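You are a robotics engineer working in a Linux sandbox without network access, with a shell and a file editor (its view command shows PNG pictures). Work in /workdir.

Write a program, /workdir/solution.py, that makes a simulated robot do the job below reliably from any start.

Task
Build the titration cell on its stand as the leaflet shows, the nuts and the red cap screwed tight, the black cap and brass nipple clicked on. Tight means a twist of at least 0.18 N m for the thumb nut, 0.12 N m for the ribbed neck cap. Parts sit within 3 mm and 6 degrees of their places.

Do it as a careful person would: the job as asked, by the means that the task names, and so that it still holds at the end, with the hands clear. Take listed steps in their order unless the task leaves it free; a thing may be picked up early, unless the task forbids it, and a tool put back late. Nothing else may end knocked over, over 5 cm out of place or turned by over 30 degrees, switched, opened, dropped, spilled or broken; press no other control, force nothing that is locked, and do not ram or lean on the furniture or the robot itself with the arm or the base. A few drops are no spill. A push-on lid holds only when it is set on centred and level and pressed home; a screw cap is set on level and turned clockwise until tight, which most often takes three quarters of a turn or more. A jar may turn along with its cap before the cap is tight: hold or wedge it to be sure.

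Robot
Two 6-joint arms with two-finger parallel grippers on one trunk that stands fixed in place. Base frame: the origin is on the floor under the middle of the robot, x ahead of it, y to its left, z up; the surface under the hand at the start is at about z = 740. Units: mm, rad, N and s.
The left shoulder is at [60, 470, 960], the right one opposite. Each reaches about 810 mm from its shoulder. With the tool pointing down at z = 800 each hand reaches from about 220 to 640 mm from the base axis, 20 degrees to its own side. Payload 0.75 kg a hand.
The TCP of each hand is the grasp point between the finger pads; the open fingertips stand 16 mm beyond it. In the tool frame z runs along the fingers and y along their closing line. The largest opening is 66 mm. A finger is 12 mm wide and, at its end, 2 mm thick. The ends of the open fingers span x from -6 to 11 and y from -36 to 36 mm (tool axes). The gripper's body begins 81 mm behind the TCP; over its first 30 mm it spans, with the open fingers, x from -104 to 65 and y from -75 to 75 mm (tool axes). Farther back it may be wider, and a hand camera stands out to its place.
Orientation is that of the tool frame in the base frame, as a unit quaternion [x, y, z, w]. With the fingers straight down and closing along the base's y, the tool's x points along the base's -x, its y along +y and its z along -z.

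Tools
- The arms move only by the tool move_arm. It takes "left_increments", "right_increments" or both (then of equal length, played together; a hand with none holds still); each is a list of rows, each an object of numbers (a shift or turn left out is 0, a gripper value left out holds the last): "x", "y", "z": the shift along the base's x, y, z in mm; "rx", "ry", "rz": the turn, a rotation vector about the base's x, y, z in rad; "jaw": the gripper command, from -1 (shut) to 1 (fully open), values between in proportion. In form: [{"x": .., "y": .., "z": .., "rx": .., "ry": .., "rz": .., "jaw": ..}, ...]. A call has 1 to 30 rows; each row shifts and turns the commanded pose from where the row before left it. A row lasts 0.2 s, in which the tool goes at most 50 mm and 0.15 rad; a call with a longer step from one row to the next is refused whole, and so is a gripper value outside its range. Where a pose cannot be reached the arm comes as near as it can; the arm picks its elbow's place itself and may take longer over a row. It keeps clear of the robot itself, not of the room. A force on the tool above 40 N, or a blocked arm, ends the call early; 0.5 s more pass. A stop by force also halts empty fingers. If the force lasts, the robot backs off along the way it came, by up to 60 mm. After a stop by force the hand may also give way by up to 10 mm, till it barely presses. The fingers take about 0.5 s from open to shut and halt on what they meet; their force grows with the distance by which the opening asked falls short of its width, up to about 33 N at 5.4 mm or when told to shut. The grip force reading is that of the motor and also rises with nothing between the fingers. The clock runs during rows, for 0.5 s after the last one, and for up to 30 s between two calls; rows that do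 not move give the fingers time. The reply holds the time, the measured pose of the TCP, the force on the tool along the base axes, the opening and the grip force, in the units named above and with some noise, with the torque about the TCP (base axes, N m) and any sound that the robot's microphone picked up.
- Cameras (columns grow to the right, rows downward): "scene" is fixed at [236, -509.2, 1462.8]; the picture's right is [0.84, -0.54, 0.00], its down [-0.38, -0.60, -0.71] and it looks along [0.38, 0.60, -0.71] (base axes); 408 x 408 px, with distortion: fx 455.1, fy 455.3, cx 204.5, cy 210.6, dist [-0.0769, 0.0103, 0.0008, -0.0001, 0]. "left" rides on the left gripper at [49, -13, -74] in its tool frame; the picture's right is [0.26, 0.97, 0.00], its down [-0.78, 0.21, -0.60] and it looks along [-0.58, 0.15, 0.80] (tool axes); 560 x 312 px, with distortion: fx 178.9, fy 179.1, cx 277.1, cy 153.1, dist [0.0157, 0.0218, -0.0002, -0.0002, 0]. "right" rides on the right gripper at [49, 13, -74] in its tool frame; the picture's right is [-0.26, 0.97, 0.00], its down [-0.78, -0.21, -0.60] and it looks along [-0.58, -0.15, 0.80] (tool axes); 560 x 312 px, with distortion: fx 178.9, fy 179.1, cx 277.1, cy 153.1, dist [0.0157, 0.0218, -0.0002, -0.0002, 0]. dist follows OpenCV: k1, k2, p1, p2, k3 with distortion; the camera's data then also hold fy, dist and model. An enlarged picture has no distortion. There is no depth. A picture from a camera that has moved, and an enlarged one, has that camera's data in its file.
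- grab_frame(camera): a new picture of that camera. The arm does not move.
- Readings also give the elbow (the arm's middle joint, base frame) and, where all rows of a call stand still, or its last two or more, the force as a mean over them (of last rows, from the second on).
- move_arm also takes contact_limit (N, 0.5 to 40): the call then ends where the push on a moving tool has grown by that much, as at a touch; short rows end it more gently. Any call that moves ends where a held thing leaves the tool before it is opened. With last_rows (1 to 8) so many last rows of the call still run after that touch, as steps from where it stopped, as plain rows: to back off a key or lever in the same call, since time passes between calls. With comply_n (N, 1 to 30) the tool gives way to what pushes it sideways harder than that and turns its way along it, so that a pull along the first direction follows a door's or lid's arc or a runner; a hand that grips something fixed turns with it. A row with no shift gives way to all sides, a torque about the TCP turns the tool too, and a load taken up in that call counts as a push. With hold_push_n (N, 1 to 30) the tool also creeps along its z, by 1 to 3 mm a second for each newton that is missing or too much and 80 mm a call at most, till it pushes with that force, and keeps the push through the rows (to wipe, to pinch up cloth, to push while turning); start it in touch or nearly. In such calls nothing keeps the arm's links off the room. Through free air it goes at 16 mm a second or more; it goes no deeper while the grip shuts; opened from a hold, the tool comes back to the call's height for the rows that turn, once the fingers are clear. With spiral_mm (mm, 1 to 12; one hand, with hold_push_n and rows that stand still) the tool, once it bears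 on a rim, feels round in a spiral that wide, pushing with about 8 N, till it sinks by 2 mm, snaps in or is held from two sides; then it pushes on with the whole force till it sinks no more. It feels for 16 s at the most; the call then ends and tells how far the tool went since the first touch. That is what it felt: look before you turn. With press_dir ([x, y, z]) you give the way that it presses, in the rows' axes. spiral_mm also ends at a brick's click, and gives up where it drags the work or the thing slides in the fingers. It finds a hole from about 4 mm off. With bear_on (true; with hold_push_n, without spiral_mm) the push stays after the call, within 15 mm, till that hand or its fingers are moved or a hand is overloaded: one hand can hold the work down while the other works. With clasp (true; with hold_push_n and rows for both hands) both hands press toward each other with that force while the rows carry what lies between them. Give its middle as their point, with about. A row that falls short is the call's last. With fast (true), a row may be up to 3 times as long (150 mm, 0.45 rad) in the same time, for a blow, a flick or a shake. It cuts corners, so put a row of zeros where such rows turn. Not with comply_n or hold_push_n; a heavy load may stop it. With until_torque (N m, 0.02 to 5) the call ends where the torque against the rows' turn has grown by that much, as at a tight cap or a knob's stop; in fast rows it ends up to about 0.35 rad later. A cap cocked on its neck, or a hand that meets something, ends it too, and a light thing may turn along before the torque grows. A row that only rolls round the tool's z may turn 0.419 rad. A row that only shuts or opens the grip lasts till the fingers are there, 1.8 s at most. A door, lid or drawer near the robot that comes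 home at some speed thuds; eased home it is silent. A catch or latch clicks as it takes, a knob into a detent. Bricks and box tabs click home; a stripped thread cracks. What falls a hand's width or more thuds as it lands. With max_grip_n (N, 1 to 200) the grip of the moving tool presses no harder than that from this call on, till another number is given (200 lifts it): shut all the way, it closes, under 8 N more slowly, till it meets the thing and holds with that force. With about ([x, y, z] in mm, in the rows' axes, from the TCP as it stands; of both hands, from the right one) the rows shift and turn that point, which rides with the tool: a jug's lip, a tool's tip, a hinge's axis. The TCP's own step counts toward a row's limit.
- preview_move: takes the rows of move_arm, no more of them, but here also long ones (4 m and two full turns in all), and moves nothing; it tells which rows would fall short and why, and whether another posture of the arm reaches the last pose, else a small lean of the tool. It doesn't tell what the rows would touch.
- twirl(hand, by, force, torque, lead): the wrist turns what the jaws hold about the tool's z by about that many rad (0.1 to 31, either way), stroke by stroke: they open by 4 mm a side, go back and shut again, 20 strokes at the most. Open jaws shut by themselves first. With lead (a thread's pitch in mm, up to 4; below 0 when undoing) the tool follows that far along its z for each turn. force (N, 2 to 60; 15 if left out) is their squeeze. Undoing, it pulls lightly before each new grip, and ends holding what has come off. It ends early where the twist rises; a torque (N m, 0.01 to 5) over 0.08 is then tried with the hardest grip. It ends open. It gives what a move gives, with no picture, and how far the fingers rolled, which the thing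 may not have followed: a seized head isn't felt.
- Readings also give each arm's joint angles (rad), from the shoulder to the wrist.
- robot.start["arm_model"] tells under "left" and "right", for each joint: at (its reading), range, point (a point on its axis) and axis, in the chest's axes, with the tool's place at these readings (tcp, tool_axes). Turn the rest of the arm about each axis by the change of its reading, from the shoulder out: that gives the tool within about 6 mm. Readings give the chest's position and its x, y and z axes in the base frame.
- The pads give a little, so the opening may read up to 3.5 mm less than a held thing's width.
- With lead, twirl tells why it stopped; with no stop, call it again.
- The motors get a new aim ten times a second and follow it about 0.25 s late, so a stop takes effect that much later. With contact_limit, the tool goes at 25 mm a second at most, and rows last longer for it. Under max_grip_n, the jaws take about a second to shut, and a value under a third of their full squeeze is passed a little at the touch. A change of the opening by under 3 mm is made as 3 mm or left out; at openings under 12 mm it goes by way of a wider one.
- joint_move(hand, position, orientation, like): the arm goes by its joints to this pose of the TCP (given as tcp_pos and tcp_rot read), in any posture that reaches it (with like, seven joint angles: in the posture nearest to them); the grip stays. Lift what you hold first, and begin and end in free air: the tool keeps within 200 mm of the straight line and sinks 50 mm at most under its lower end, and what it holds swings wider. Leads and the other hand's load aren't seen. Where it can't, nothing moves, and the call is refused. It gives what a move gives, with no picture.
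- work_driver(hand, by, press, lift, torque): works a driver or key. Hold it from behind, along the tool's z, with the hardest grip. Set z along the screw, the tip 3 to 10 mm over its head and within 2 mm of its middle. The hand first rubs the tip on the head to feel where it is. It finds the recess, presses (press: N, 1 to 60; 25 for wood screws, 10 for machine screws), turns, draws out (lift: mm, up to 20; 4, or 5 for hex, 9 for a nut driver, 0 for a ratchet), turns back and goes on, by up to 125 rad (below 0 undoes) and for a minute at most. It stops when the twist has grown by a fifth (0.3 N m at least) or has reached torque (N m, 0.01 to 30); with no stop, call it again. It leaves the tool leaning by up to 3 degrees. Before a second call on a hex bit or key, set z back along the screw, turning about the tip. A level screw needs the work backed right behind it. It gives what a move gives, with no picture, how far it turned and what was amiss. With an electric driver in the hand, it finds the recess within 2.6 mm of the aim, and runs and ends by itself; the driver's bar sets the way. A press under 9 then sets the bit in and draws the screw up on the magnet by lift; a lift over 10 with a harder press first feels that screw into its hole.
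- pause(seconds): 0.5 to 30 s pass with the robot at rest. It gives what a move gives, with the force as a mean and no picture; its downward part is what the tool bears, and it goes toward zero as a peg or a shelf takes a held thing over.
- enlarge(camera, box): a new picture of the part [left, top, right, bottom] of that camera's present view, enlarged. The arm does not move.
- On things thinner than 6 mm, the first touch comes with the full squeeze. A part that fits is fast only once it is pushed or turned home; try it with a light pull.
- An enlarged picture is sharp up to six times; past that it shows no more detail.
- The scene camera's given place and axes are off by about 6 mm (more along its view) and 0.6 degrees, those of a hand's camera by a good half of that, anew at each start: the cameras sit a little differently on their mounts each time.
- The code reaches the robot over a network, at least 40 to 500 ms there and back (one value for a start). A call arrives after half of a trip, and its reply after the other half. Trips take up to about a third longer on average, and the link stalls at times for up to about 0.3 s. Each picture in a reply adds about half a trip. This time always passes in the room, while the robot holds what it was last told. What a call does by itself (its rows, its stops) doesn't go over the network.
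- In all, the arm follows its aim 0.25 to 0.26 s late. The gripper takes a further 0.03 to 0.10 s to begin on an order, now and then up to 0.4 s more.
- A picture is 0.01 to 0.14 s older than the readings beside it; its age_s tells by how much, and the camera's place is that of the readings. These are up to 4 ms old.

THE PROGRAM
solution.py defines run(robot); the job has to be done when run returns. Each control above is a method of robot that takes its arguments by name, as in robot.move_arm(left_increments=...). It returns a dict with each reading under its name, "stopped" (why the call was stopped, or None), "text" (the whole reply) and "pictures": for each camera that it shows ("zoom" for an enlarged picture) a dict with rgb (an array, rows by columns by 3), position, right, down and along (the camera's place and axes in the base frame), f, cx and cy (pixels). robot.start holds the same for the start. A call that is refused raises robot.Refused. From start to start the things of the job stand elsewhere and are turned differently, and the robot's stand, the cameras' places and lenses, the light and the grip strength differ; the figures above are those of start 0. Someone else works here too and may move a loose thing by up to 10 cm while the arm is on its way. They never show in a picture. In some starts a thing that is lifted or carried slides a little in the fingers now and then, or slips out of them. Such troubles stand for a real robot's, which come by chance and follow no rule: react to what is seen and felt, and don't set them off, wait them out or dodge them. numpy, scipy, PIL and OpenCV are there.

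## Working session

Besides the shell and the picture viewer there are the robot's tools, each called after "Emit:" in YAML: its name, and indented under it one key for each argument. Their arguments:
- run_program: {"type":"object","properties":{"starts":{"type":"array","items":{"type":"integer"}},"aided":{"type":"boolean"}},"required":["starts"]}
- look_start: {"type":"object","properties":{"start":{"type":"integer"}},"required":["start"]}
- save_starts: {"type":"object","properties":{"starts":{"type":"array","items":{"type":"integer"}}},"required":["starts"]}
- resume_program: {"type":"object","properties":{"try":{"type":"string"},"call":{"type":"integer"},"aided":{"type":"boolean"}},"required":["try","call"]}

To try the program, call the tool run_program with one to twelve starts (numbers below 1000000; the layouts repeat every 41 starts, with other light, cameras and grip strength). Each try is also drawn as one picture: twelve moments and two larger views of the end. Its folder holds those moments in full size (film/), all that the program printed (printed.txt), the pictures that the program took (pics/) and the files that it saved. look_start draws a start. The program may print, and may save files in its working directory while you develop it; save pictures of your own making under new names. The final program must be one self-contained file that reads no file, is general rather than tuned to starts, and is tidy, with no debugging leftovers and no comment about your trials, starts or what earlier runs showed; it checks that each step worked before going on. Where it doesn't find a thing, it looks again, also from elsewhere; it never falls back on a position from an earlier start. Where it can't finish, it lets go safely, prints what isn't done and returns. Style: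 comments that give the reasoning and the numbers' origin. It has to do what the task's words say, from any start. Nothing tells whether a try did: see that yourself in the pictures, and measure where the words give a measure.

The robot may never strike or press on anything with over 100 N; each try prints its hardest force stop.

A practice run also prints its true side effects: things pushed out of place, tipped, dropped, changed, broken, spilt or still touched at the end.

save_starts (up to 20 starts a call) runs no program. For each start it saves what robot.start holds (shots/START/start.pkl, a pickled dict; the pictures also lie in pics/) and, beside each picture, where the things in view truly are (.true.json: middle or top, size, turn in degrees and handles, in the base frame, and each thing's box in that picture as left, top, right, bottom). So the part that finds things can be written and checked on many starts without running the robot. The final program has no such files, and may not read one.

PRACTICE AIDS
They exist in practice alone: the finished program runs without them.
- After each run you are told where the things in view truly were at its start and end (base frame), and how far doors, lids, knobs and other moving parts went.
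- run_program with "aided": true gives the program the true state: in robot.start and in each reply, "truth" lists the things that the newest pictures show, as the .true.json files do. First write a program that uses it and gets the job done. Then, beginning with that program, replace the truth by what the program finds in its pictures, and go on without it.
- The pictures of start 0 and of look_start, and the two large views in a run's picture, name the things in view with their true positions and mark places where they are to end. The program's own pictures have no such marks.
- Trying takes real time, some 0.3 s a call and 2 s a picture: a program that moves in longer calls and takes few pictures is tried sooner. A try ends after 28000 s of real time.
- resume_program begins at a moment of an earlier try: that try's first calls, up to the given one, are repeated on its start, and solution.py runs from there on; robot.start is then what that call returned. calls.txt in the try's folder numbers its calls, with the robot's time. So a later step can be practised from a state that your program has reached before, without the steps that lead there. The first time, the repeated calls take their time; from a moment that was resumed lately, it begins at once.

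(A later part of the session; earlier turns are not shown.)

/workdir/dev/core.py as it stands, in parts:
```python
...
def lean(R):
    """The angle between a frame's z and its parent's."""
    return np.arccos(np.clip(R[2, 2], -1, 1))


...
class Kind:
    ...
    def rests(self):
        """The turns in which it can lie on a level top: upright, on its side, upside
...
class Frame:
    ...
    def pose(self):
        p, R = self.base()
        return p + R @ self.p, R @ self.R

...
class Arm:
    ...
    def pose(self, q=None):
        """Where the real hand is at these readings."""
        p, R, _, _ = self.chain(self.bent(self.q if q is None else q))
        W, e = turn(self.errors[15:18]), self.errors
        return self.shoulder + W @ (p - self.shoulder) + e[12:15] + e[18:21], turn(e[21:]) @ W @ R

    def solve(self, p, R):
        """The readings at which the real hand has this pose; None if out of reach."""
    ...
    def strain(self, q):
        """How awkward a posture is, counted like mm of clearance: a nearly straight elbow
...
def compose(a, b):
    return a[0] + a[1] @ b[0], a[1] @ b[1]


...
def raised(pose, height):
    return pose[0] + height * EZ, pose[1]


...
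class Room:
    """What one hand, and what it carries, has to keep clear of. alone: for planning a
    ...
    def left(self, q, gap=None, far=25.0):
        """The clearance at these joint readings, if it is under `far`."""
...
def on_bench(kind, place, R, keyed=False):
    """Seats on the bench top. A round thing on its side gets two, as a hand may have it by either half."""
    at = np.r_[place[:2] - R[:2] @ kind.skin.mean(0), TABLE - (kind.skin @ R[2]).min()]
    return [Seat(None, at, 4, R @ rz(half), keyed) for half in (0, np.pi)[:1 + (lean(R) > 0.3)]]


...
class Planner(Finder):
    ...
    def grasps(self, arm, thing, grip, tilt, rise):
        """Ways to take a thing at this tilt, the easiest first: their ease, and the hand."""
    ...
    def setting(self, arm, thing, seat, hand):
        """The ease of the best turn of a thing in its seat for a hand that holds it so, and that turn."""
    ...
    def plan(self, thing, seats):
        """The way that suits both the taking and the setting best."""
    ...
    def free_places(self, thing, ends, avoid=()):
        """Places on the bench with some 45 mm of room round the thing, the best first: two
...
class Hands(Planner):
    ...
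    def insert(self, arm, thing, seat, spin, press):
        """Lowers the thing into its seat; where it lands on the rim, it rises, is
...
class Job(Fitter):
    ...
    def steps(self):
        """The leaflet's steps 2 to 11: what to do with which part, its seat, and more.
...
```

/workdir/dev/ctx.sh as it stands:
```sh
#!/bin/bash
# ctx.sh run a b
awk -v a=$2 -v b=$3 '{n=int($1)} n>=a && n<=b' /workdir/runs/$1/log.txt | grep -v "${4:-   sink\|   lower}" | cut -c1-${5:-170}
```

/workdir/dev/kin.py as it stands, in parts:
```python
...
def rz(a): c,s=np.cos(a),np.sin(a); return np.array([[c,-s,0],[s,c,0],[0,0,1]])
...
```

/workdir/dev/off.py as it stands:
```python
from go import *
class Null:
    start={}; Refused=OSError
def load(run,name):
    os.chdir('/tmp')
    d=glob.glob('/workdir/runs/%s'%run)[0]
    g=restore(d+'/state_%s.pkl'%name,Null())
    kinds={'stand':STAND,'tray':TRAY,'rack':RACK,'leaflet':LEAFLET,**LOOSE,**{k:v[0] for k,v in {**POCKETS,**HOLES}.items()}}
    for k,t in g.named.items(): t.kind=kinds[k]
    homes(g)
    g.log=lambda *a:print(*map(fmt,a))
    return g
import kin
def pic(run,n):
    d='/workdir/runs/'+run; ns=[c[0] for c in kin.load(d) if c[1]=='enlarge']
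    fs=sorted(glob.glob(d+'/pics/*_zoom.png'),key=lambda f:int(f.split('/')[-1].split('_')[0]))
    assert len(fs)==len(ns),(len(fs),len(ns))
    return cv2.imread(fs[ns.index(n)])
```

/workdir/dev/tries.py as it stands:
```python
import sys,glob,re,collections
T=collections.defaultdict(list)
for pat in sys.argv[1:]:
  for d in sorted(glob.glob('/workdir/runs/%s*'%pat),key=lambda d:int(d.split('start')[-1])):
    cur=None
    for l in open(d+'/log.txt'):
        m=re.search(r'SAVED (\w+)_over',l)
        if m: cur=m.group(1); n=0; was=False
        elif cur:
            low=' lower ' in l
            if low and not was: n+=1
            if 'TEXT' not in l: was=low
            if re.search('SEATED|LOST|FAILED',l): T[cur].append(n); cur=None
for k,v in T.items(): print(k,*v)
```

Emit:
run_program:
  starts: [53,48,41,43,45,49,51,52,54,57]

```text
start 53: the program ran to its end; ended at 1655 s after 1056 calls; force stops 0; side effects: none; picture: runs/052_start53/film.png
truly, at the start (base frame, mm): cell stand middle [527.0, 90.0, 813.0], turned -96.0 degrees; cell cup middle [665.0, 119.0, 777.0], turned -78.0 degrees; cell gasket middle [374.0, 184.0, 745.0], turned -88.0 degrees; cell head middle [403.0, 375.0, 754.0], turned -64.0 degrees; spacer middle [479.0, -100.0, 784.0], turned -67.0 degrees; spacer middle [500.0, -150.0, 784.0], turned -67.0 degrees; small stir bar middle [522.0, -201.0, 756.0], turned -67.0 degrees; joint sleeve middle [428.0, -121.0, 754.0], turned -67.0 degrees; joint sleeve middle [450.0, -172.0, 754.0], turned -67.0 degrees; joint sleeve middle [471.0, -223.0, 754.0], turned -67.0 degrees; septum plug middle [492.0, -273.0, 751.0], turned -67.0 degrees; generator electrode middle [663.0, -113.0, 806.0], turned -90.0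 degrees; indicator electrode middle [664.0, -213.0, 810.0], turned -90.0 degrees; gas inlet middle [663.0, -63.0, 807.0], turned -90.0 degrees; bead tube middle [664.0, -163.0, 848.0], turned -90.0 degrees; vent stopper middle [543.0, -252.0, 754.0], turned -67.0 degrees
truly, at the end (base frame, mm): cell stand middle [367.0, 8.0, 813.0], turned -94.0 degrees; cell cup middle [367.0, 9.0, 817.0], turned -61.0 degrees; cell gasket middle [368.0, 9.0, 854.0], turned -88.0 degrees; cell head middle [367.0, 8.0, 873.0], turned -94.0 degrees; spacer middle [371.0, 64.0, 820.0], turned -20.0 degrees; spacer middle [363.0, -47.0, 820.0], turned -49.0 degrees; small stir bar middle [367.0, 7.0, 788.0], turned -4.0 degrees; joint sleeve middle [382.0, -10.0, 872.0], turned -115.0 degrees; joint sleeve middle [385.0, 24.0, 872.0], turned -85.0 degrees; joint sleeve middle [351.0, 25.0, 872.0], turned -16.0 degrees; septum plug middle [349.0, -8.0, 886.0], turned -38.0 degrees; generator electrode middle [385.0, 24.0, 859.0], turned -26.0 degrees; indicator electrode middle [382.0, -10.0, 862.0], turned -83.0 degrees; gas inlet middle [351.0, 25.0, 859.0], turned -24.0 degrees; bead tube middle [385.0, 24.0, 928.0], turned -61.0 degrees; vent stopper middle [385.0, 24.0, 959.0], turned -34.0 degrees
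ALL DONE

start 48: the program ran to its end; ended at 1973 s after 1111 calls; force stops 0; side effects: none; picture: runs/052_start48/film.png
truly, at the start (base frame, mm): cell stand middle [476.0, 52.0, 813.0], turned -86.0 degrees; cell cup middle [651.0, 153.0, 777.0], turned -70.0 degrees; cell gasket middle [409.0, 198.0, 745.0], turned -123.0 degrees; cell head middle [427.0, 414.0, 754.0], turned -68.0 degrees; spacer middle [539.0, -112.0, 784.0], turned -93.0 degrees; spacer middle [536.0, -167.0, 784.0], turned -93.0 degrees; small stir bar middle [533.0, -222.0, 756.0], turned -93.0 degrees; joint sleeve middle [484.0, -109.0, 754.0], turned -93.0 degrees; joint sleeve middle [481.0, -164.0, 754.0], turned -93.0 degrees; joint sleeve middle [478.0, -219.0, 754.0], turned -93.0 degrees; septum plug middle [475.0, -274.0, 751.0], turned -93.0 degrees; generator electrode middle [658.0, -130.0, 806.0], turned -93.0 degrees; indicator electrode middle [652.0, -230.0, 810.0], turned -93.0 degrees; gas inlet middle [661.0, -80.0, 807.0], turned -93.0 degrees; bead tube middle [655.0, -180.0, 848.0], turned -93.0 degrees; vent stopper middle [530.0, -277.0, 754.0], turned -93.0 degrees
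truly, at the end (base frame, mm): cell stand middle [373.0, 0.0, 813.0], turned -90.0 degrees; cell cup middle [373.0, 1.0, 817.0], turned -96.0 degrees; cell gasket middle [373.0, 0.0, 854.0], turned 180.0 degrees; cell head middle [374.0, 0.0, 873.0], turned -90.0 degrees; spacer middle [372.0, -55.0, 820.0], turned -75.0 degrees; joint sleeve middle [390.0, -16.0, 872.0], turned -128.0 degrees; generator electrode middle [391.0, 17.0, 859.0], turned -66.0 degrees; indicator electrode middle [390.0, -17.0, 862.0], turned -74.0 degrees; gas inlet middle [358.0, 16.0, 859.0], turned -18.0 degrees; bead tube middle [391.0, 18.0, 928.0], turned -65.0 degrees; vent stopper middle [391.0, 17.0, 959.0], turned -32.0 degrees; thumb nut middle [373.0, -55.0, 881.0], turned 169.0 degrees; thumb nut middle [373.0, 55.0, 881.0], turned -134.0 degrees; ribbed neck cap middle [357.0, -16.0, 887.0], turned 143.0 degrees; contact cap middle [390.0, -17.0, 915.0], turned -101.0 degrees; hose nipple middle [358.0, 16.0, 915.0], turned -106.0 degrees
ALL DONE

start 41: the program ran to its end; ended at 1478 s after 816 calls; force stops 0; side effects: none; picture: runs/052_start41/film.png
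truly, at the start (base frame, mm): cell stand middle [466.0, 80.0, 813.0], turned -92.0 degrees; cell cup middle [625.0, 138.0, 777.0], turned -81.0 degrees; cell gasket middle [417.0, 219.0, 745.0], turned -93.0 degrees; cell head middle [358.0, 355.0, 754.0], turned -86.0 degrees; spacer middle [514.0, -58.0, 784.0], turned -90.0 degrees; spacer middle [514.0, -113.0, 784.0], turned -90.0 degrees; small stir bar middle [514.0, -168.0, 756.0], turned -90.0 degrees; joint sleeve middle [459.0, -58.0, 754.0], turned -90.0 degrees; joint sleeve middle [459.0, -113.0, 754.0], turned -90.0 degrees; joint sleeve middle [459.0, -168.0, 754.0], turned -90.0 degrees; septum plug middle [460.0, -223.0, 751.0], turned -90.0 degrees; generator electrode middle [653.0, -80.0, 806.0], turned -90.0 degrees; indicator electrode middle [653.0, -180.0, 810.0], turned -90.0 degrees; gas inlet middle [653.0, -30.0, 807.0], turned -90.0 degrees; bead tube middle [653.0, -130.0, 848.0], turned -90.0 degrees; vent stopper middle [515.0, -223.0, 754.0], turned -90.0 degrees
truly, at the end (base frame, mm): cell stand middle [371.0, 75.0, 813.0], turned -92.0 degrees; cell cup middle [372.0, 74.0, 817.0], turned -78.0 degrees; cell gasket middle [372.0, 74.0, 854.0], turned -110.0 degrees; cell head middle [371.0, 74.0, 873.0], turned -92.0 degrees; spacer middle [370.0, 20.0, 820.0], turned -72.0 degrees; joint sleeve middle [388.0, 57.0, 872.0], turned -141.0 degrees; joint sleeve middle [389.0, 90.0, 872.0], turned -107.0 degrees; joint sleeve middle [356.0, 91.0, 872.0], turned -78.0 degrees; septum plug middle [354.0, 58.0, 886.0], turned -101.0 degrees; generator electrode middle [389.0, 90.0, 859.0], turned -15.0 degrees; indicator electrode middle [388.0, 57.0, 862.0], turned -83.0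 degrees; gas inlet middle [653.0, -30.0, 807.0], turned -90.0 degrees; bead tube middle [653.0, -130.0, 848.0], turned -90.0 degrees; vent stopper middle [516.0, -222.0, 754.0], turned -89.0 degrees; thumb nut middle [369.0, 20.0, 881.0], turned 165.0 degrees; thumb nut middle [373.0, 130.0, 881.0], turned -126.0 degrees
FAILED after ['indicator'] Trouble('no hand can bring the gas inlet to its place')

start 43: the program ran to its end; ended at 1871 s after 1108 calls; force stops 0; side effects: none; picture: runs/052_start43/film.png
truly, at the start (base frame, mm): cell stand middle [524.0, 76.0, 813.0], turned -78.0 degrees; cell cup middle [625.0, 241.0, 777.0], turned -68.0 degrees; cell gasket middle [369.0, 151.0, 745.0], turned -77.0 degrees; cell head middle [458.0, 390.0, 754.0], turned -64.0 degrees; spacer middle [443.0, -90.0, 784.0], turned -63.0 degrees; spacer middle [468.0, -139.0, 784.0], turned -63.0 degrees; small stir bar middle [493.0, -188.0, 756.0], turned -63.0 degrees; joint sleeve middle [394.0, -115.0, 754.0], turned -63.0 degrees; joint sleeve middle [419.0, -164.0, 754.0], turned -63.0 degrees; joint sleeve middle [444.0, -213.0, 754.0], turned -63.0 degrees; septum plug middle [469.0, -262.0, 751.0], turned -63.0 degrees; generator electrode middle [638.0, -131.0, 806.0], turned -75.0 degrees; indicator electrode middle [663.0, -227.0, 810.0], turned -75.0 degrees; gas inlet middle [626.0, -82.0, 807.0], turned -75.0 degrees; bead tube middle [651.0, -179.0, 848.0], turned -75.0 degrees; vent stopper middle [518.0, -237.0, 754.0], turned -63.0 degrees
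truly, at the end (base frame, mm): cell stand middle [399.0, 112.0, 813.0], turned -80.0 degrees; cell cup middle [400.0, 112.0, 817.0], turned -119.0 degrees; cell gasket middle [400.0, 112.0, 854.0], turned -81.0 degrees; cell head middle [400.0, 112.0, 873.0], turned -80.0 degrees; spacer middle [390.0, 166.0, 820.0], turned -12.0 degrees; spacer middle [409.0, 58.0, 820.0], turned -21.0 degrees; joint sleeve middle [419.0, 99.0, 872.0], turned -125.0 degrees; joint sleeve middle [414.0, 132.0, 872.0], turned -5.0 degrees; joint sleeve middle [381.0, 126.0, 872.0], turned 56.0 degrees; septum plug middle [386.0, 93.0, 886.0], turned 27.0 degrees; generator electrode middle [414.0, 132.0, 859.0], turned -20.0 degrees; indicator electrode middle [419.0, 99.0, 862.0], turned -41.0 degrees; gas inlet middle [381.0, 126.0, 859.0], turned 0.0 degrees; bead tube middle [414.0, 132.0, 928.0], turned -18.0 degrees; vent stopper middle [414.0, 132.0, 959.0], turned 23.0 degrees; thumb nut middle [390.0, 166.0, 881.0], turned 178.0 degrees
ALL DONE

start 45: the program ran to its end; ended at 1774 s after 1060 calls; force stops 0; side effects: none; picture: runs/052_start45/film.png
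truly, at the start (base frame, mm): cell stand middle [462.0, 99.0, 813.0], turned -81.0 degrees; cell cup middle [654.0, 102.0, 777.0], turned -84.0 degrees; cell gasket middle [465.0, 248.0, 745.0], turned -93.0 degrees; cell head middle [472.0, 398.0, 754.0], turned -74.0 degrees; spacer middle [366.0, -95.0, 784.0], turned -54.0 degrees; spacer middle [398.0, -140.0, 784.0], turned -54.0 degrees; small stir bar middle [430.0, -185.0, 756.0], turned -54.0 degrees; joint sleeve middle [321.0, -127.0, 754.0], turned -54.0 degrees; joint sleeve middle [353.0, -172.0, 754.0], turned -54.0 degrees; joint sleeve middle [385.0, -217.0, 754.0], turned -54.0 degrees; septum plug middle [418.0, -261.0, 751.0], turned -54.0 degrees; generator electrode middle [602.0, -193.0, 806.0], turned -92.0 degrees; indicator electrode middle [598.0, -293.0, 810.0], turned -92.0 degrees; gas inlet middle [603.0, -143.0, 807.0], turned -92.0 degrees; bead tube middle [600.0, -243.0, 848.0], turned -92.0 degrees; vent stopper middle [462.0, -229.0, 754.0], turned -54.0 degrees
truly, at the end (base frame, mm): cell stand middle [396.0, 100.0, 813.0], turned -88.0 degrees; cell cup middle [396.0, 99.0, 817.0], turned -164.0 degrees; cell gasket middle [396.0, 100.0, 854.0], turned -113.0 degrees; cell head middle [395.0, 100.0, 873.0], turned -88.0 degrees; spacer middle [394.0, 155.0, 820.0], turned -36.0 degrees; spacer middle [397.0, 45.0, 820.0], turned -3.0 degrees; joint sleeve middle [411.0, 84.0, 872.0], turned -103.0 degrees; joint sleeve middle [411.0, 117.0, 872.0], turned -74.0 degrees; joint sleeve middle [378.0, 116.0, 872.0], turned 45.0 degrees; septum plug middle [380.0, 83.0, 886.0], turned 32.0 degrees; generator electrode middle [411.0, 118.0, 859.0], turned -20.0 degrees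; indicator electrode middle [411.0, 85.0, 862.0], turned -106.0 degrees; gas inlet middle [378.0, 117.0, 859.0], turned -28.0 degrees; bead tube middle [410.0, 118.0, 928.0], turned -31.0 degrees; vent stopper middle [410.0, 118.0, 959.0], turned 26.0 degrees; thumb nut middle [394.0, 155.0, 881.0], turned -107.0 degrees
ALL DONE

start 49: the program ran to its end; ended at 878 s after 441 calls; force stops 0; side effects: none; picture: runs/052_start49/film.png
truly, at the start (base frame, mm): cell stand middle [496.0, 84.0, 813.0], turned -95.0 degrees; cell cup middle [644.0, 259.0, 777.0], turned -75.0 degrees; cell gasket middle [356.0, 146.0, 745.0], turned -77.0 degrees; cell head middle [356.0, 344.0, 754.0], turned -91.0 degrees; spacer middle [460.0, -97.0, 784.0], turned -68.0 degrees; spacer middle [481.0, -148.0, 784.0], turned -68.0 degrees; small stir bar middle [501.0, -199.0, 756.0], turned -68.0 degrees; joint sleeve middle [409.0, -117.0, 754.0], turned -68.0 degrees; joint sleeve middle [430.0, -168.0, 754.0], turned -68.0 degrees; joint sleeve middle [450.0, -219.0, 754.0], turned -68.0 degrees; septum plug middle [470.0, -270.0, 751.0], turned -68.0 degrees; generator electrode middle [647.0, -127.0, 806.0], turned -92.0 degrees; indicator electrode middle [644.0, -227.0, 810.0], turned -92.0 degrees; gas inlet middle [649.0, -77.0, 807.0], turned -92.0 degrees; bead tube middle [646.0, -177.0, 848.0], turned -92.0 degrees; vent stopper middle [521.0, -250.0, 754.0], turned -68.0 degrees
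truly, at the end (base frame, mm): cell stand middle [410.0, 116.0, 813.0], turned -100.0 degrees; cell cup middle [410.0, 115.0, 817.0], turned 119.0 degrees; cell gasket middle [330.0, 98.0, 773.0], turned -81.0 degrees; cell head middle [356.0, 344.0, 754.0], turned -91.0 degrees; spacer middle [420.0, 171.0, 820.0], turned -52.0 degrees; spacer middle [401.0, 61.0, 820.0], turned -1.0 degrees; small stir bar middle [395.0, 122.0, 788.0], turned -25.0 degrees; joint sleeve middle [408.0, -118.0, 754.0], turned -68.0 degrees; joint sleeve middle [428.0, -169.0, 754.0], turned -68.0 degrees; joint sleeve middle [449.0, -220.0, 754.0], turned -68.0 degrees; septum plug middle [469.0, -271.0, 751.0], turned -68.0 degrees; generator electrode middle [647.0, -127.0, 806.0], turned -92.0 degrees; indicator electrode middle [644.0, -227.0, 810.0], turned -92.0 degrees; gas inlet middle [649.0, -77.0, 807.0], turned -92.0 degrees; bead tube middle [646.0, -177.0, 848.0], turned -92.0 degrees; vent stopper middle [520.0, -251.0, 754.0], turned -68.0 degrees
FAILED after ['stir bar'] Trouble('the gasket does not come right: it is not where it was')

start 51: the program ran to its end; ended at 1718 s after 1101 calls; force stops 0; side effects: none; picture: runs/052_start51/film.png
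truly, at the start (base frame, mm): cell stand middle [524.0, 87.0, 813.0], turned -68.0 degrees; cell cup middle [617.0, 260.0, 777.0], turned -106.0 degrees; cell gasket middle [361.0, 127.0, 745.0], turned -122.0 degrees; cell head middle [399.0, 396.0, 754.0], turned -126.0 degrees; spacer middle [428.0, -97.0, 784.0], turned -82.0 degrees; spacer middle [436.0, -151.0, 784.0], turned -82.0 degrees; small stir bar middle [444.0, -206.0, 756.0], turned -82.0 degrees; joint sleeve middle [374.0, -104.0, 754.0], turned -82.0 degrees; joint sleeve middle [381.0, -159.0, 754.0], turned -82.0 degrees; joint sleeve middle [389.0, -213.0, 754.0], turned -82.0 degrees; septum plug middle [397.0, -268.0, 751.0], turned -82.0 degrees; generator electrode middle [591.0, -138.0, 806.0], turned -81.0 degrees; indicator electrode middle [607.0, -237.0, 810.0], turned -81.0 degrees; gas inlet middle [583.0, -89.0, 807.0], turned -81.0 degrees; bead tube middle [599.0, -188.0, 848.0], turned -81.0 degrees; vent stopper middle [451.0, -260.0, 754.0], turned -82.0 degrees
truly, at the end (base frame, mm): cell stand middle [407.0, 112.0, 813.0], turned -74.0 degrees; cell cup middle [407.0, 113.0, 817.0], turned 170.0 degrees; cell gasket middle [407.0, 113.0, 854.0], turned -126.0 degrees; cell head middle [407.0, 112.0, 873.0], turned -74.0 degrees; spacer middle [393.0, 165.0, 820.0], turned -26.0 degrees; spacer middle [422.0, 59.0, 820.0], turned -108.0 degrees; small stir bar middle [407.0, 111.0, 788.0], turned -162.0 degrees; joint sleeve middle [428.0, 102.0, 872.0], turned -148.0 degrees; joint sleeve middle [419.0, 134.0, 872.0], turned -91.0 degrees; joint sleeve middle [387.0, 124.0, 872.0], turned -89.0 degrees; septum plug middle [396.0, 92.0, 886.0], turned -111.0 degrees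; generator electrode middle [419.0, 134.0, 859.0], turned -18.0 degrees; gas inlet middle [388.0, 124.0, 859.0], turned -71.0 degrees; bead tube middle [420.0, 134.0, 928.0], turned -89.0 degrees; vent stopper middle [420.0, 134.0, 959.0], turned -116.0 degrees; thumb nut middle [422.0, 59.0, 881.0], turned -147.0 degrees
ALL DONE

start 52: the program ran to its end; ended at 1955 s after 1097 calls; force stops 0; side effects: none; picture: runs/052_start52/film.png
truly, at the start (base frame, mm): cell stand middle [497.0, 56.0, 813.0], turned -99.0 degrees; cell cup middle [644.0, 266.0, 777.0], turned -92.0 degrees; cell gasket middle [504.0, 211.0, 745.0], turned -91.0 degrees; cell head middle [350.0, 315.0, 754.0], turned -84.0 degrees; spacer middle [428.0, -89.0, 784.0], turned -64.0 degrees; spacer middle [452.0, -139.0, 784.0], turned -64.0 degrees; small stir bar middle [477.0, -188.0, 756.0], turned -64.0 degrees; joint sleeve middle [379.0, -114.0, 754.0], turned -64.0 degrees; joint sleeve middle [403.0, -163.0, 754.0], turned -64.0 degrees; joint sleeve middle [427.0, -212.0, 754.0], turned -64.0 degrees; septum plug middle [452.0, -262.0, 751.0], turned -64.0 degrees; generator electrode middle [659.0, -172.0, 806.0], turned -96.0 degrees; indicator electrode middle [649.0, -271.0, 810.0], turned -96.0 degrees; gas inlet middle [664.0, -122.0, 807.0], turned -96.0 degrees; bead tube middle [654.0, -222.0, 848.0], turned -96.0 degrees; vent stopper middle [501.0, -237.0, 754.0], turned -64.0 degrees
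truly, at the end (base frame, mm): cell stand middle [397.0, 92.0, 813.0], turned -111.0 degrees; cell cup middle [397.0, 92.0, 817.0], turned -90.0 degrees; cell gasket middle [398.0, 92.0, 854.0], turned -125.0 degrees; cell head middle [397.0, 92.0, 873.0], turned -111.0 degrees; spacer middle [417.0, 143.0, 820.0], turned -21.0 degrees; spacer middle [378.0, 41.0, 820.0], turned -20.0 degrees; joint sleeve middle [407.0, 71.0, 872.0], turned -35.0 degrees; joint sleeve middle [419.0, 102.0, 872.0], turned 54.0 degrees; joint sleeve middle [387.0, 114.0, 872.0], turned 24.0 degrees; septum plug middle [376.0, 83.0, 886.0], turned 15.0 degrees; generator electrode middle [419.0, 103.0, 859.0], turned -39.0 degrees; indicator electrode middle [407.0, 71.0, 862.0], turned -20.0 degrees; gas inlet middle [388.0, 114.0, 859.0], turned -77.0 degrees; bead tube middle [419.0, 103.0, 928.0], turned -38.0 degrees; vent stopper middle [419.0, 103.0, 959.0], turned 18.0 degrees; thumb nut middle [377.0, 41.0, 881.0], turned 164.0 degrees
ALL DONE

start 54: the program ran to its end; ended at 1653 s after 1110 calls; force stops 0; side effects: none; picture: runs/052_start54/film.png
truly, at the start (base frame, mm): cell stand middle [501.0, 68.0, 813.0], turned -110.0 degrees; cell cup middle [650.0, 174.0, 777.0], turned -82.0 degrees; cell gasket middle [394.0, 240.0, 745.0], turned -97.0 degrees; cell head middle [363.0, 391.0, 754.0], turned -79.0 degrees; spacer middle [443.0, -77.0, 784.0], turned -73.0 degrees; spacer middle [459.0, -129.0, 784.0], turned -73.0 degrees; small stir bar middle [475.0, -182.0, 756.0], turned -73.0 degrees; joint sleeve middle [390.0, -93.0, 754.0], turned -73.0 degrees; joint sleeve middle [407.0, -145.0, 754.0], turned -73.0 degrees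; joint sleeve middle [423.0, -198.0, 754.0], turned -73.0 degrees; septum plug middle [439.0, -250.0, 751.0], turned -73.0 degrees; generator electrode middle [661.0, -170.0, 806.0], turned -94.0 degrees; indicator electrode middle [654.0, -270.0, 810.0], turned -94.0 degrees; gas inlet middle [664.0, -121.0, 807.0], turned -94.0 degrees; bead tube middle [657.0, -220.0, 848.0], turned -94.0 degrees; vent stopper middle [491.0, -234.0, 754.0], turned -73.0 degrees
truly, at the end (base frame, mm): cell stand middle [423.0, 93.0, 813.0], turned -112.0 degrees; cell cup middle [424.0, 93.0, 817.0], turned -75.0 degrees; cell gasket middle [424.0, 94.0, 854.0], turned -108.0 degrees; cell head middle [424.0, 93.0, 873.0], turned -112.0 degrees; spacer middle [444.0, 145.0, 820.0], turned -99.0 degrees; spacer middle [403.0, 43.0, 820.0], turned -100.0 degrees; joint sleeve middle [434.0, 72.0, 872.0], turned -37.0 degrees; joint sleeve middle [446.0, 103.0, 872.0], turned -116.0 degrees; joint sleeve middle [415.0, 116.0, 872.0], turned -98.0 degrees; septum plug middle [402.0, 85.0, 886.0], turned 47.0 degrees; indicator electrode middle [434.0, 72.0, 862.0], turned -6.0 degrees; gas inlet middle [414.0, 116.0, 859.0], turned -63.0 degrees; bead tube middle [446.0, 103.0, 928.0], turned -98.0 degrees; vent stopper middle [446.0, 103.0, 959.0], turned -84.0 degrees; thumb nut middle [403.0, 42.0, 881.0], turned -153.0 degrees; thumb nut middle [444.0, 144.0, 881.0], turned -122.0 degrees
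ALL DONE

start 57: the program ran to its end; ended at 2008 s after 1186 calls; force stops 0; side effects: none; picture: runs/052_start57/film.png
truly, at the start (base frame, mm): cell stand middle [492.0, 90.0, 813.0], turned -107.0 degrees; cell cup middle [641.0, 249.0, 777.0], turned -97.0 degrees; cell gasket middle [445.0, 234.0, 745.0], turned -92.0 degrees; cell head middle [442.0, 373.0, 754.0], turned -120.0 degrees; spacer middle [543.0, -54.0, 784.0], turned -88.0 degrees; spacer middle [544.0, -109.0, 784.0], turned -88.0 degrees; small stir bar middle [546.0, -164.0, 756.0], turned -88.0 degrees; joint sleeve middle [488.0, -55.0, 754.0], turned -88.0 degrees; joint sleeve middle [489.0, -110.0, 754.0], turned -88.0 degrees; joint sleeve middle [491.0, -165.0, 754.0], turned -88.0 degrees; septum plug middle [492.0, -220.0, 751.0], turned -88.0 degrees; generator electrode middle [665.0, -141.0, 806.0], turned -99.0 degrees; indicator electrode middle [649.0, -240.0, 810.0], turned -99.0 degrees; gas inlet middle [673.0, -91.0, 807.0], turned -99.0 degrees; bead tube middle [657.0, -190.0, 848.0], turned -99.0 degrees; vent stopper middle [547.0, -219.0, 754.0], turned -88.0 degrees
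truly, at the end (base frame, mm): cell stand middle [370.0, 70.0, 813.0], turned -109.0 degrees; cell cup middle [370.0, 70.0, 817.0], turned -127.0 degrees; cell gasket middle [370.0, 70.0, 854.0], turned -116.0 degrees; cell head middle [370.0, 70.0, 873.0], turned -109.0 degrees; spacer middle [388.0, 123.0, 820.0], turned -43.0 degrees; spacer middle [352.0, 18.0, 820.0], turned -70.0 degrees; small stir bar middle [370.0, 72.0, 788.0], turned 162.0 degrees; joint sleeve middle [381.0, 48.0, 872.0], turned -21.0 degrees; joint sleeve middle [391.0, 80.0, 872.0], turned -114.0 degrees; joint sleeve middle [360.0, 90.0, 872.0], turned -94.0 degrees; septum plug middle [349.0, 59.0, 886.0], turned -100.0 degrees; generator electrode middle [392.0, 80.0, 859.0], turned -66.0 degrees; indicator electrode middle [381.0, 48.0, 862.0], turned -34.0 degrees; gas inlet middle [360.0, 91.0, 859.0], turned -49.0 degrees; bead tube middle [392.0, 80.0, 928.0], turned -64.0 degrees; vent stopper middle [392.0, 79.0, 959.0], turned -94.0 degrees
ALL DONE
```

```bash
cd /workdir; python3 dev/sm.py 052 | cut -c1-900; python3 dev/tries.py 052
```

```text
052_start41 stir_bar@265(57) plan stir bar (0,right,57) (1,left,90); bar [0.7 0.4 7.5] 0.30 | first_nut@433(102) T0.43/12 | second_nut@535(102) T0.39/9 | red_cap@632(66) T0.34/6 | failed@814(0) plan gas inlet; 814 FAILED
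052_start43 stir_bar@282(54) plan stir bar (-1,right,46) (2,left,90); bar [0.9 0.2 7.5] -2.86 | first_nut@456(110) T0.38/12 | second_nut@566(110) T0.39/8 | red_cap@670(63) T0.30/2 | second_sleeve@768(57) | third_sleeve@819(51) 811 LOST third sleeve it is not in its place
052_start45 stir_bar@255(60) plan stir bar (-2,right,51) (2,left,90); bar [-1.8  0.1  7.5] 0.72 | first_nut@420(99) T0.39/8 | second_nut@526(106) T0.41/11 | red_cap@638(80) T0.31/4 | gas_inlet@894(54) | nipple@956(62) 898 LOST nipple it is not where it was
052_start48 cup@213(44) 173 LOST cup it is not where it was | stir_bar@267(54) plan stir bar (0,right,57) (1,right,90); bar [10.5  1.7  7.5] -16.89 | first_nut@442(118) T0.42/14 | second_nut@566(124) T0.42/9 | red_cap@682(74) T0.35/3 | gas_inlet@942(61) plan gas inlet (-7,right,41) (9,right,57) (2,right,44); plan gas inlet (-5,right,45)
052_start49 stand@137(63) 87 TEXT stopped in row 3 (left hand): the held thing left the tool; th; 88 LOST gasket it slipped out of the left hand | stir_bar@298(54) plan stir bar (-1,right,57) (2,left,90); bar [-2.8 -0.3  7.5] 0.48 | failed@440(142) 312 TEXT stopped in row 9 (left hand): the held thing left the tool; t; 313 LOST gasket it slipped out of the left hand; 328 LOST gasket it is not where it was; 349 LOST gasket the fingers missed it; 391 LOST gasket it is not in its place; 404 LOST gasket it is not where it was; 416 LOST gasket it is not where it was; 428 LOST gasket it is not where it was; 440 LOST gasket it is not where it was; 440 FAILED
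052_start51 stir_bar@286(53) plan stir bar (-2,right,46) (2,left,90); bar [ 1.9 -0.2  7.5] 0.54 | first_nut@452(104) T0.40/9 | second_nut@578(126) T0.40/12 | red_cap@677(68) T0.30/5
052_start52 stir_bar@256(54) plan stir bar (-1,right,57) (2,left,90); bar [-1.6  0.3  7.5] -0.52 | gasket@305(49) 270 TEXT stopped in row 1 (left hand): the held thing left the tool; t; 271 LOST gasket it slipped out of the left hand | first_nut@450(108) T0.39/13 | second_nut@590(140) T0.41/11 | red_cap@718(85) T0.36/3
052_start53 stir_bar@262(52) plan stir bar (0,right,46) (-1,right,90); plan stir bar (-1,right,91); bar [1.3 0.3 7.5] -0.18 | first_nut@425(102) T0.39/8 | second_nut@542(117) T0.45/11 | red_cap@636(64) T0.26/2 | gas_inlet@851(37) plan gas inlet (-12,right,46)
052_start54 stir_bar@262(58) plan stir bar (0,right,57) (1,left,90); bar [6.6 3.7 7.5] -6.80 | head@347(57) 304 TEXT stopped in row 6 (left hand): the held thing left the tool; t; 305 LOST head it slipped out of the left hand | first_nut@471(124) T0.36/13 | second_nut@591(120) T0.38/14 | septum@653(62) 616 LOST septum it is not in its place | red_cap@736(83) T0.22/6
052_start57 stir_bar@260(55) plan stir bar (0,right,46) (-1,left,90); plan stir bar (-1,left,91); bar [-2.3 -0.1  7.5] 0.29 | gasket@322(62) 291 AGAIN gasket | head@386(64) | first_nut@511(125) T0.39/9 | second_nut@629(118) T0.42/9 | septum@685(56) | red_cap@757(72) T0.40/6 | gas_inlet@1010(61) plan gas inlet (-7,right,46) (8,right,57) (2,right,39)
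first_spacer 1 1 1 1 1 1 1 1 1 1
second_spacer 1 1 1 1 2 1 1 1 1 1
cup 1 1 1 1 1 1 1 1 1 1
gasket 1 1 1 1 1 1 1 1 1 1 1
head 1 1 1 1 1 1 1 1 4
first_nut 1 1 1 1 1 1 1 2 3
second_nut 1 2 1 3 1 1 2 1 2
septum 1 2 1 2 1 2 1 1 1 4
red_cap 1 1 1 1 1 1 1 1 1
first_sleeve 1 2 1 3 1 2 1 1 3
second_sleeve 1 3 1 2 2 1 1 1 1
third_sleeve 1 1 2 1 2 1 1 1 1
generator 1 1 1 1 1 1 1 1 1
indicator 1 1 1 1 1 1 1 1 1
gas_inlet 1 2 1 1 1 1 1 1
nipple 1 1 1 2 1 4 2 2
black_cap 1 1 1 1 1 2 1 1
bead_tube 1 1 1 1 1 1 1 1
stopper 1 2 1 1 1 2 1 2
```

```bash
cd /workdir; cat > /tmp/t.py <<'EOF'
import sys; sys.path.insert(0,'/workdir/dev')
from off import *
g=load('052_start41','indicator'); t=g.named
_,name,seat=[s for s in g.steps() if s[1]=='gas inlet'][0]; th=t[name]; print(th.pose()[0],seat.pose()[0],t['leaflet'].p, g.right.errors[:6]/DEG)
arm=g.right
for tilt in g.TILTS[4:]:
    w=g.grasps(arm,th,th.kind.grip,tilt,30-th.kind.foot)
    print(arm.side,round(tilt/DEG),'%.1f'%w[0][0],[ '%.1f'%g.setting(arm,th,seat,h)[0] for e,h in w[:2]])
    room=Room(g,arm,skip=[],alone=True)
    for e,h in w[:11:3]:
        P=compose(th.pose(),h); qs=[arm.solve(*raised(P,z)) for z in (0,52,104)]
        print('    ',[None if q is None else (round(float(arm.strain(q)),1), round(float(room.left(q,27.7)),1)) for q in qs])
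EOF
python3 /tmp/t.py
```

```text
[654.2 -30.3 829.7] [355.9  90.7 882. ] [730.   97.3 743.6] [-0.4  0.1  0.6  1.2 -0.5 -0.5]
right 35 -inf ['2.9', '2.9']
     [None, None, None]
     [None, None, None]
     [None, None, None]
     [None, None, None]
right 41 -inf ['1.6', '1.6']
     [None, None, None]
     [None, None, None]
     [None, None, None]
     [None, None, None]
right 46 -inf ['-4.9', '-4.9']
     [(3.9, 5.0), (3.6, 25.0), None]
     [None, None, None]
     [None, None, None]
     [None, None, None]
right 51 2.4 ['-inf', '-inf']
     [(2.0, 5.0), (2.0, 25.0), (3.5, 25.0)]
     [(11.4, -0.6), (13.2, 25.0), None]
     [None, None, None]
     [None, None, None]
right 57 0.9 ['-inf', '-inf']
     [(4.9, 5.0), (2.5, 25.0), (3.7, 25.0)]
     [None, (3.4, 25.0), (1.2, 25.0)]
     [None, None, None]
     [None, None, None]
```

```bash
cd /workdir; cat > /tmp/t.py <<'EOF'
import sys; sys.path.insert(0,'/workdir/dev')
from off import *
g=load('052_start41','indicator'); t=g.named
_,name,seat=[s for s in g.steps() if s[1]=='gas inlet'][0]; th=t[name]; kind=th.kind
print([lean(r)/DEG for r in kind.rests()])
places=g.free_places(th,[th.pose()[0],seat.pose()[0]]); print(places)
for place in places[:3]:
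  for rest in kind.rests():
    print(place,lean(rest)/DEG,['%.0f'%g.plan(th,on_bench(kind,place,rz(h*DEG)@rest,True)).ease for h in range(0,360,30)])
EOF
python3 /tmp/t.py; dev/ctx.sh 052_start49 76 100 'xxx' 170
```

```text
[np.float64(85.08773145843347)]
[]
77.84 left gasket 0.75 [183] d [0.7 0.  1.1] [-0.  0.  0.] 0.12s
79.85 left gasket 0.76 [184] d [-0.1  0.2  0.6] [0. 0. 0.] 0.29s
80    sink 12.0 [-0.4 -0.6 -0.1] [-3.3  3.8  1.9]
81    sink 7.0 [-0.1  0.4  0.8] [ 1.  -0.9  3.1]
82    sink 3.0 [-0.9  0.1  0.2] [ 1.1 -0.8  1.2]
84 grasped gasket 6.30 7.20 [ 0.3 -0.6  0.9] [-2.9  2.8  1.7]
85 lifted 6.10 [-0.8  0.3 -3.4]
87 TEXT stopped in row 3 (left hand): the held thing left the tool; the commanded pose is now the measured one
88 LOST gasket it slipped out of the left hand
91.86 left stand 0.73 [429] d [-0.6 -0.2  0.2] [0.  0.1 0. ] 0.47s
91 SAVED lost call 91
91 find gasket 0.00 None
93.87 left gasket 0.39 [223] d [-2.6  2.9  0.5] [ 0.3 -0.   0. ] 0.03s
93.88 left gasket 0.73 [144] d [-0.9 -0.7  0.2] [-0.1 -0.1 -0. ] 0.02s
93.89 left gasket 0.23 [218] d [-1.9 -2.5  0. ] [-0.  -0.  -0.1] 0.03s
93   blob gasket 0.11 0 0.73 [379.4 159.6 746. ] 0.00
95.90 left gasket 0.32 [385] d [-0.1  0.6  2.4] [-0.3 -0.6  0. ] 0.16s
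95.91 left gasket 0.77 [246] d [ 2.8 -2.4  0.5] [ 0.1  0.1 -0. ] 0.15s
95.92 left gasket 0.25 [419] d [1.1 0.4 0.6] [0.1 0.1 0.2] 0.21s
95   blob gasket 0.13 0 0.77 [379.5 160.2 746. ] 0.00
95 find gasket 0.77 [379.5 160.2 746. ]
97.93 left gasket 0.76 [200] d [0.5 0.1 0.6] [ 0. -0.  0.] 0.28s
99.94 left gasket 0.77 [194] d [-0.1 -0.3  0.2] [ 0. -0.  0.] 0.11s
100    sink 12.0 [ 0.8 -0.7  0.4] [ 0.  -0.8  1.8]
```

```bash
cd /workdir; dev/ctx.sh 052_start49 299 440 'sink|lower| gasket 0\.[0-3]|blob' 150 | head -120
```

```text
301.139 left gasket 0.76 [191] d [ 0.  -0.3  0.7] [-0. -0.  0.] 0.25s
303.140 left gasket 0.76 [184] d [-0.1  0.2  0.2] [-0. -0.  0.] 0.46s
304    sink 12.0 [0.6 0.3 0.3] [-0.7  0.3  2. ]
305    sink 7.0 [ 0.4  0.2 -0.4] [0.  0.4 1.1]
306    sink 3.0 [ 1.7 -0.9  1. ] [1.8 0.  1.4]
309 grasped gasket 5.50 7.20 [-2.1  0.5 -1.8] [-3.7 -0.2  1.3]
310 lifted 5.50 [-0.5  0.7 -3.4]
310 plan gasket (11, 'left', 1)
312 TEXT stopped in row 9 (left hand): the held thing left the tool; the commanded pose is now the measured one
313 LOST gasket it slipped out of the left hand
316.141 left stand 0.63 0.65 0.65 0.58 [342  73  63  42] d [ 0.7  0.1 -0.1] [0.  0.  0.2] 1.64s
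316 SAVED lost call 316
318.142 left gasket 0.34 [207] d [-0.6  3.2 -9.2] [4.  4.9 0. ] 0.22s
318.143 left gasket 0.29 [204] d [-2.  -1.7 -4.1] [-6.2  2.4 -0. ] 0.22s
318.144 left gasket 0.31 [195] d [-0.6  3.  -9.7] [ 5.2 -0.6  0. ] 0.27s
318.145 left gasket 0.32 [203] d [-0.8  0.5 -3.4] [ 5.5  1.2 -0. ] 0.26s
318.146 left gasket 0.37 [205] d [ -0.4   2.6 -12. ] [ 7.2 -2.9  0. ] 0.07s
318.147 left gasket 0.35 [207] d [-0.7  2.9 -9.4] [-0.1 -4.7  0. ] 0.06s
318.148 left gasket 0.37 [207] d [ -2.5  -1.2 -11. ] [-4.8 -0.1 -0. ] 0.06s
318.149 left gasket 0.29 [205] d [-1.6  0.1 -6.9] [-5.1  2.8 -0. ] 0.06s
318.150 left gasket 0.33 [187] d [-1.1 -2.1 -9.4] [-1.  -1.9 -0. ] 0.05s
318.151 left gasket 0.33 [186] d [-1.5  0.1 -8.8] [-0.2 -1.  -0. ] 0.05s
318.152 left gasket 0.27 [209] d [-1.1 -0.8 -4.6] [ 5.9 -2.7 -0. ] 0.16s
318.153 left gasket 0.31 [203] d [-0.9  1.2 -6.9] [ 2.2 -1.  -0. ] 0.11s
318.154 left gasket 0.30 [204] d [-1.6  0.7 -5.8] [-1.   3.5  0. ] 0.09s
318.155 left gasket 0.34 [208] d [ 0.8  1.6 -7. ] [6.5 6.2 0. ] 0.07s
318.156 left gasket 0.37 [207] d [ -2.5  -1.2 -11. ] [-4.8 -0.1 -0. ] 0.09s
320.157 left gasket 0.45 [188] d [-2.5  1.9 -9.6] [3.8 2.7 0. ] 0.15s
320.158 left gasket 0.40 [189] d [-1.4  2.3 -3.2] [-4.   1.4  0. ] 0.13s
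320.159 left gasket 0.41 [190] d [-1.9  0.4 -1.6] [-0.8  5.  -0. ] 0.14s
320.160 left gasket 0.39 [189] d [-1.9  0.1 -2.2] [ 4.7 -3.4  0. ] 0.05s
320.161 left gasket 0.40 [199] d [-1.1  1.8 -8.3] [-0.3  1.4  0. ] 0.06s
320.162 left gasket 0.41 [202] d [-2.2  2.6 -8.9] [-1.8 -0.1  0. ] 0.06s
320.163 left gasket 0.41 [192] d [-2.9  4.  -4.2] [-1.8 -0.   0. ] 0.05s
320.164 left gasket 0.41 [189] d [-3.2 -2.5 -3.6] [ 0.8 -4.3 -0. ] 0.05s
320.165 left gasket 0.41 [184] d [ 0.6  2.6 -7. ] [-1.9 -1.4  0. ] 0.13s
320.166 left gasket 0.42 [192] d [ -3.5   0.8 -10.3] [-1.3  0.4 -0. ] 0.08s
320.167 left gasket 0.34 [207] d [-0.3  0.7 -1.4] [ 2.1 -4.6  0. ] 0.05s
320.168 left gasket 0.39 [208] d [-1.4  3.7 -7.6] [0.6 5.8 0. ] 0.05s
320.169 left gasket 0.36 [200] d [-2.4  4.7 -6. ] [-1.5 -5.5  0. ] 0.06s
320.170 left gasket 0.45 [184] d [-2.5  1.8 -7.9] [2.6 3.1 0. ] 0.05s
320.171 left gasket 0.45 [184] d [-2.5  1.8 -7.9] [2.6 3.1 0. ] 0.15s
322.172 left gasket 0.42 [197] d [-1.2  1.1 -8.9] [ 7.4  1.  -0. ] 0.31s
322.173 left gasket 0.37 [199] d [ 2.2  3.2 -9.9] [5.2 0.2 0. ] 0.06s
322.174 left gasket 0.33 [184] d [-2.6  0.  -2.4] [-1.6  2.  -0. ] 0.06s
322.175 left gasket 0.33 [179] d [-0.9  0.  -3.6] [ 1.1  1.6 -0. ] 0.15s
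322.176 left gasket 0.44 [180] d [  0.3   2.3 -11.3] [ 8.4 -0.  -0. ] 0.15s
322.177 left gasket 0.40 [192] d [  0.3   2.3 -10.8] [6.3 2.3 0. ] 0.14s
322.178 left gasket 0.42 [194] d [ 1.6  1.7 -9. ] [-5.4  0.7  0. ] 0.21s
322.179 left gasket 0.37 [204] d [ 3.2  3.6 -7.2] [-4.7  2.2  0. ] 0.21s
322.180 left gasket 0.33 [187] d [-0.2  1.2 -5.2] [-0.3 -0.2 -0. ] 0.12s
322.181 left gasket 0.37 [166] d [-1.4  1.1 -5. ] [ 0.8  1.  -0. ] 0.06s
322.182 left gasket 0.35 [168] d [ 0.4  1.9 -5.4] [-2.7  2.5  0. ] 0.06s
322.183 left gasket 0.35 [197] d [-0.3  2.  -3.1] [-1.2 -0.9  0. ] 0.06s
322.184 left gasket 0.37 [208] d [-1.2  1.7 -5.6] [-0.9 -1.2 -0. ] 0.06s
322.185 left gasket 0.41 [185] d [ 0.7  3.3 -7.9] [1.6 3.4 0. ] 0.06s
322.186 left gasket 0.44 [180] d [  0.3   2.3 -11.3] [ 8.4 -0.  -0. ] 0.07s
324.187 left gasket 0.49 [187] d [-1.7  3.1 -6.9] [1.2 4.6 0. ] 0.46s
324.188 left gasket 0.42 [190] d [-0.9  0.3 -1.2] [-4.5  2.3 -0. ] 0.35s
324.189 left gasket 0.55 [180] d [ -3.1   1.5 -10.8] [ 2.3  0.5 -0. ] 0.35s
324.190 left gasket 0.47 [183] d [ -2.   1. -12.] [ 2.1  2.8 -0. ] 0.10s
324.191 left gasket 0.47 [186] d [-2.1  2.6 -8.6] [-0.5 -0.2  0. ] 0.09s
324.192 left gasket 0.46 [195] d [-1.4  2.9 -4.6] [ 0.5 -2.   0. ] 0.20s
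324.193 left gasket 0.48 [186] d [-1.8  3.4 -4.8] [-1.7 -0.6  0. ] 0.17s
324.194 left gasket 0.52 [183] d [ -3.    1.9 -11.1] [-4.2 -3.7 -0. ] 0.17s
324.195 left gasket 0.55 [169] d [ -2.    1.1 -10.4] [-3.1 -1.5 -0. ] 0.14s
324.196 left gasket 0.52 [185] d [ -3.2   1.  -10.2] [-3.8  5.3 -0. ] 0.18s
324.197 left gasket 0.45 [200] d [-1.6  2.  -7.9] [-0.2 -0.8  0. ] 0.23s
324.198 left gasket 0.41 [205] d [-1.   3.2 -3.4] [ 0.4 -3.5  0. ] 0.23s
324.199 left gasket 0.42 [200] d [-1.9  1.6 -3.9] [-3.8 -1.4 -0. ] 0.15s
324.200 left gasket 0.46 [184] d [-2.   2.4 -6.3] [3.2 0.2 0. ] 0.27s
324.201 left gasket 0.55 [180] d [ -3.1   1.5 -10.8] [ 2.3  0.5 -0. ] 0.62s
324 SEATED gasket [-4.1 -1.8 -8.5] 13.43
324 plan gasket (11, 'left', 13)
326.202 left gasket 0.44 [186] d [ 3.4  1.2 -0. ] [ 1.1 -0.4  0.1] 0.54s
328.203 left gasket 0.39 [173] d [-0.2  0.1  0.2] [-0.7  0.1 -0. ] 0.19s
328 LOST gasket it is not where it was
331.204 left stand 0.65 0.62 0.66 0.63 [305  75  50  22] d [-3.  -1.5  0.1] [-0.   0.  -0.1] 1.97s
331 SAVED lost call 331
333.205 left gasket 0.32 [201] d [-1.1 -0.2 -4.5] [-5.  -3.4 -0. ] 0.31s
333.206 left gasket 0.30 [202] d [-1.   0.1 -5.1] [5.2 2.2 0. ] 0.14s
333.207 left gasket 0.31 [197] d [-2.  -0.3 -4.4] [-0.8  5.8 -0. ] 0.06s
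333.208 left gasket 0.32 [199] d [-0.1 -0.1 -4.5] [ 4.6  2.1 -0. ] 0.07s
333.209 left gasket 0.29 [204] d [ 0.4  0.7 -4.1] [-0.9 -3.4  0. ] 0.06s
333.210 left gasket 0.34 [205] d [-0.6  2.9 -9.4] [ 0.8 -5.6  0. ] 0.06s
333.211 left gasket 0.36 [203] d [ -2.3  -1.1 -10.7] [-3.6 -0.1 -0. ] 0.06s
333.212 left gasket 0.30 [203] d [-1.1  0.2 -7.2] [-4.9  2.7 -0. ] 0.08s
333.213 left gasket 0.34 [183] d [-1.3 -1.7 -9. ] [-1.7 -1.5 -0. ] 0.06s
333.214 left gasket 0.34 [184] d [-2.1  0.3 -8.5] [ 1.5 -1.8 -0. ] 0.13s
333.215 left gasket 0.28 [202] d [-2.3  0.6 -5.9] [ 1.5 -5.9  0. ] 0.20s
333.216 left gasket 0.30 [200] d [-0.5  0.9 -7. ] [ 1.6 -0.3 -0. ] 0.16s
333.217 left gasket 0.29 [201] d [ 0.   1.3 -4.9] [1.6 0.6 0. ] 0.17s
333.218 left gasket 0.34 [204] d [ 0.9  1.9 -7.1] [6.5 5.8 0. ] 0.18s
333.219 left gasket 0.36 [203] d [ -2.3  -1.1 -10.7] [-3.6 -0.1 -0. ] 0.18s
335.220 left gasket 0.45 [184] d [-2.1  2.9 -7.6] [ 6.  -0.6  0. ] 0.16s
335.221 left gasket 0.41 [187] d [-1.6  1.  -2.3] [-1.8  0.7  0. ] 0.10s
335.222 left gasket 0.45 [185] d [-3.4 -0.4 -1.6] [ 2.1 -2.6 -0. ] 0.17s
335.223 left gasket 0.41 [187] d [-1.1  1.3 -3.3] [ 2.1 -3.9  0. ] 0.11s
335.224 left gasket 0.40 [195] d [-0.3  1.4 -1. ] [ 1.  -5.7  0. ] 0.14s
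335.225 left gasket 0.44 [198] d [-1.9  3.8 -7. ] [ 0.3 -2.5  0. ] 0.20s
335.226 left gasket 0.41 [183] d [-3.3  3.  -4.7] [ 2.7 -3.5  0. ] 0.09s
335.227 left gasket 0.43 [186] d [-3.3 -2.1 -3.4] [ 0.6 -4.9 -0. ] 0.05s
335.228 left gasket 0.42 [181] d [ 0.9  2.7 -6.2] [-2.7  0.9  0. ] 0.05s
335.229 left gasket 0.38 [194] d [-3.6  0.9 -7.7] [-1.6  0.5  0. ] 0.05s
335.230 left gasket 0.40 [203] d [ -2.5   1.5 -11.1] [-1.  6.  0.] 0.09s
335.231 left gasket 0.39 [205] d [-1.4  4.1 -6.9] [3.1 4.8 0. ] 0.06s
335.232 left gasket 0.39 [201] d [-2.3  1.4 -2.9] [-2.7 -2.1  0. ] 0.06s
335.233 left gasket 0.45 [184] d [-2.   2.9 -7.4] [5.5 1.5 0. ] 0.05s
335.234 left gasket 0.45 [185] d [-3.4 -0.4 -1.6] [ 2.1 -2.6 -0. ] 0.14s
337.235 left gasket 0.39 [191] d [-1.6  1.4 -9.2] [ 7.2  0.9 -0. ] 0.19s
337.236 left gasket 0.40 [198] d [-3.2  2.2 -8. ] [-0.2  6.4 -0. ] 0.13s
337.237 left gasket 0.31 [182] d [ 1.   1.1 -5.3] [-0.  -1.7  0. ] 0.07s
337.238 left gasket 0.32 [177] d [-0.1  1.2 -3.1] [2.  0.9 0. ] 0.06s
337.239 left gasket 0.45 [176] d [  0.1   2.4 -11.7] [ 8.7 -0.4 -0. ] 0.06s
337.240 left gasket 0.42 [189] d [ 0.9  0.8 -9.7] [ 2.7 -2.1  0. ] 0.06s
337.241 left gasket 0.39 [195] d [ 0.5  2.8 -7.8] [-4.4 -0.2  0. ] 0.06s
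337.242 left gasket 0.36 [202] d [ 2.7  4.2 -7.8] [-4.3  1.7  0. ] 0.06s
337.243 left gasket 0.35 [186] d [-1.1  2.5 -6.1] [-0.2 -5.2 -0. ] 0.07s
337.244 left gasket 0.38 [164] d [-1.9  2.5 -4.7] [-2.7  1.4 -0. ] 0.14s
337.245 left gasket 0.38 [167] d [ 0.5  2.7 -4.9] [-2.1  3.4  0. ] 0.19s
```

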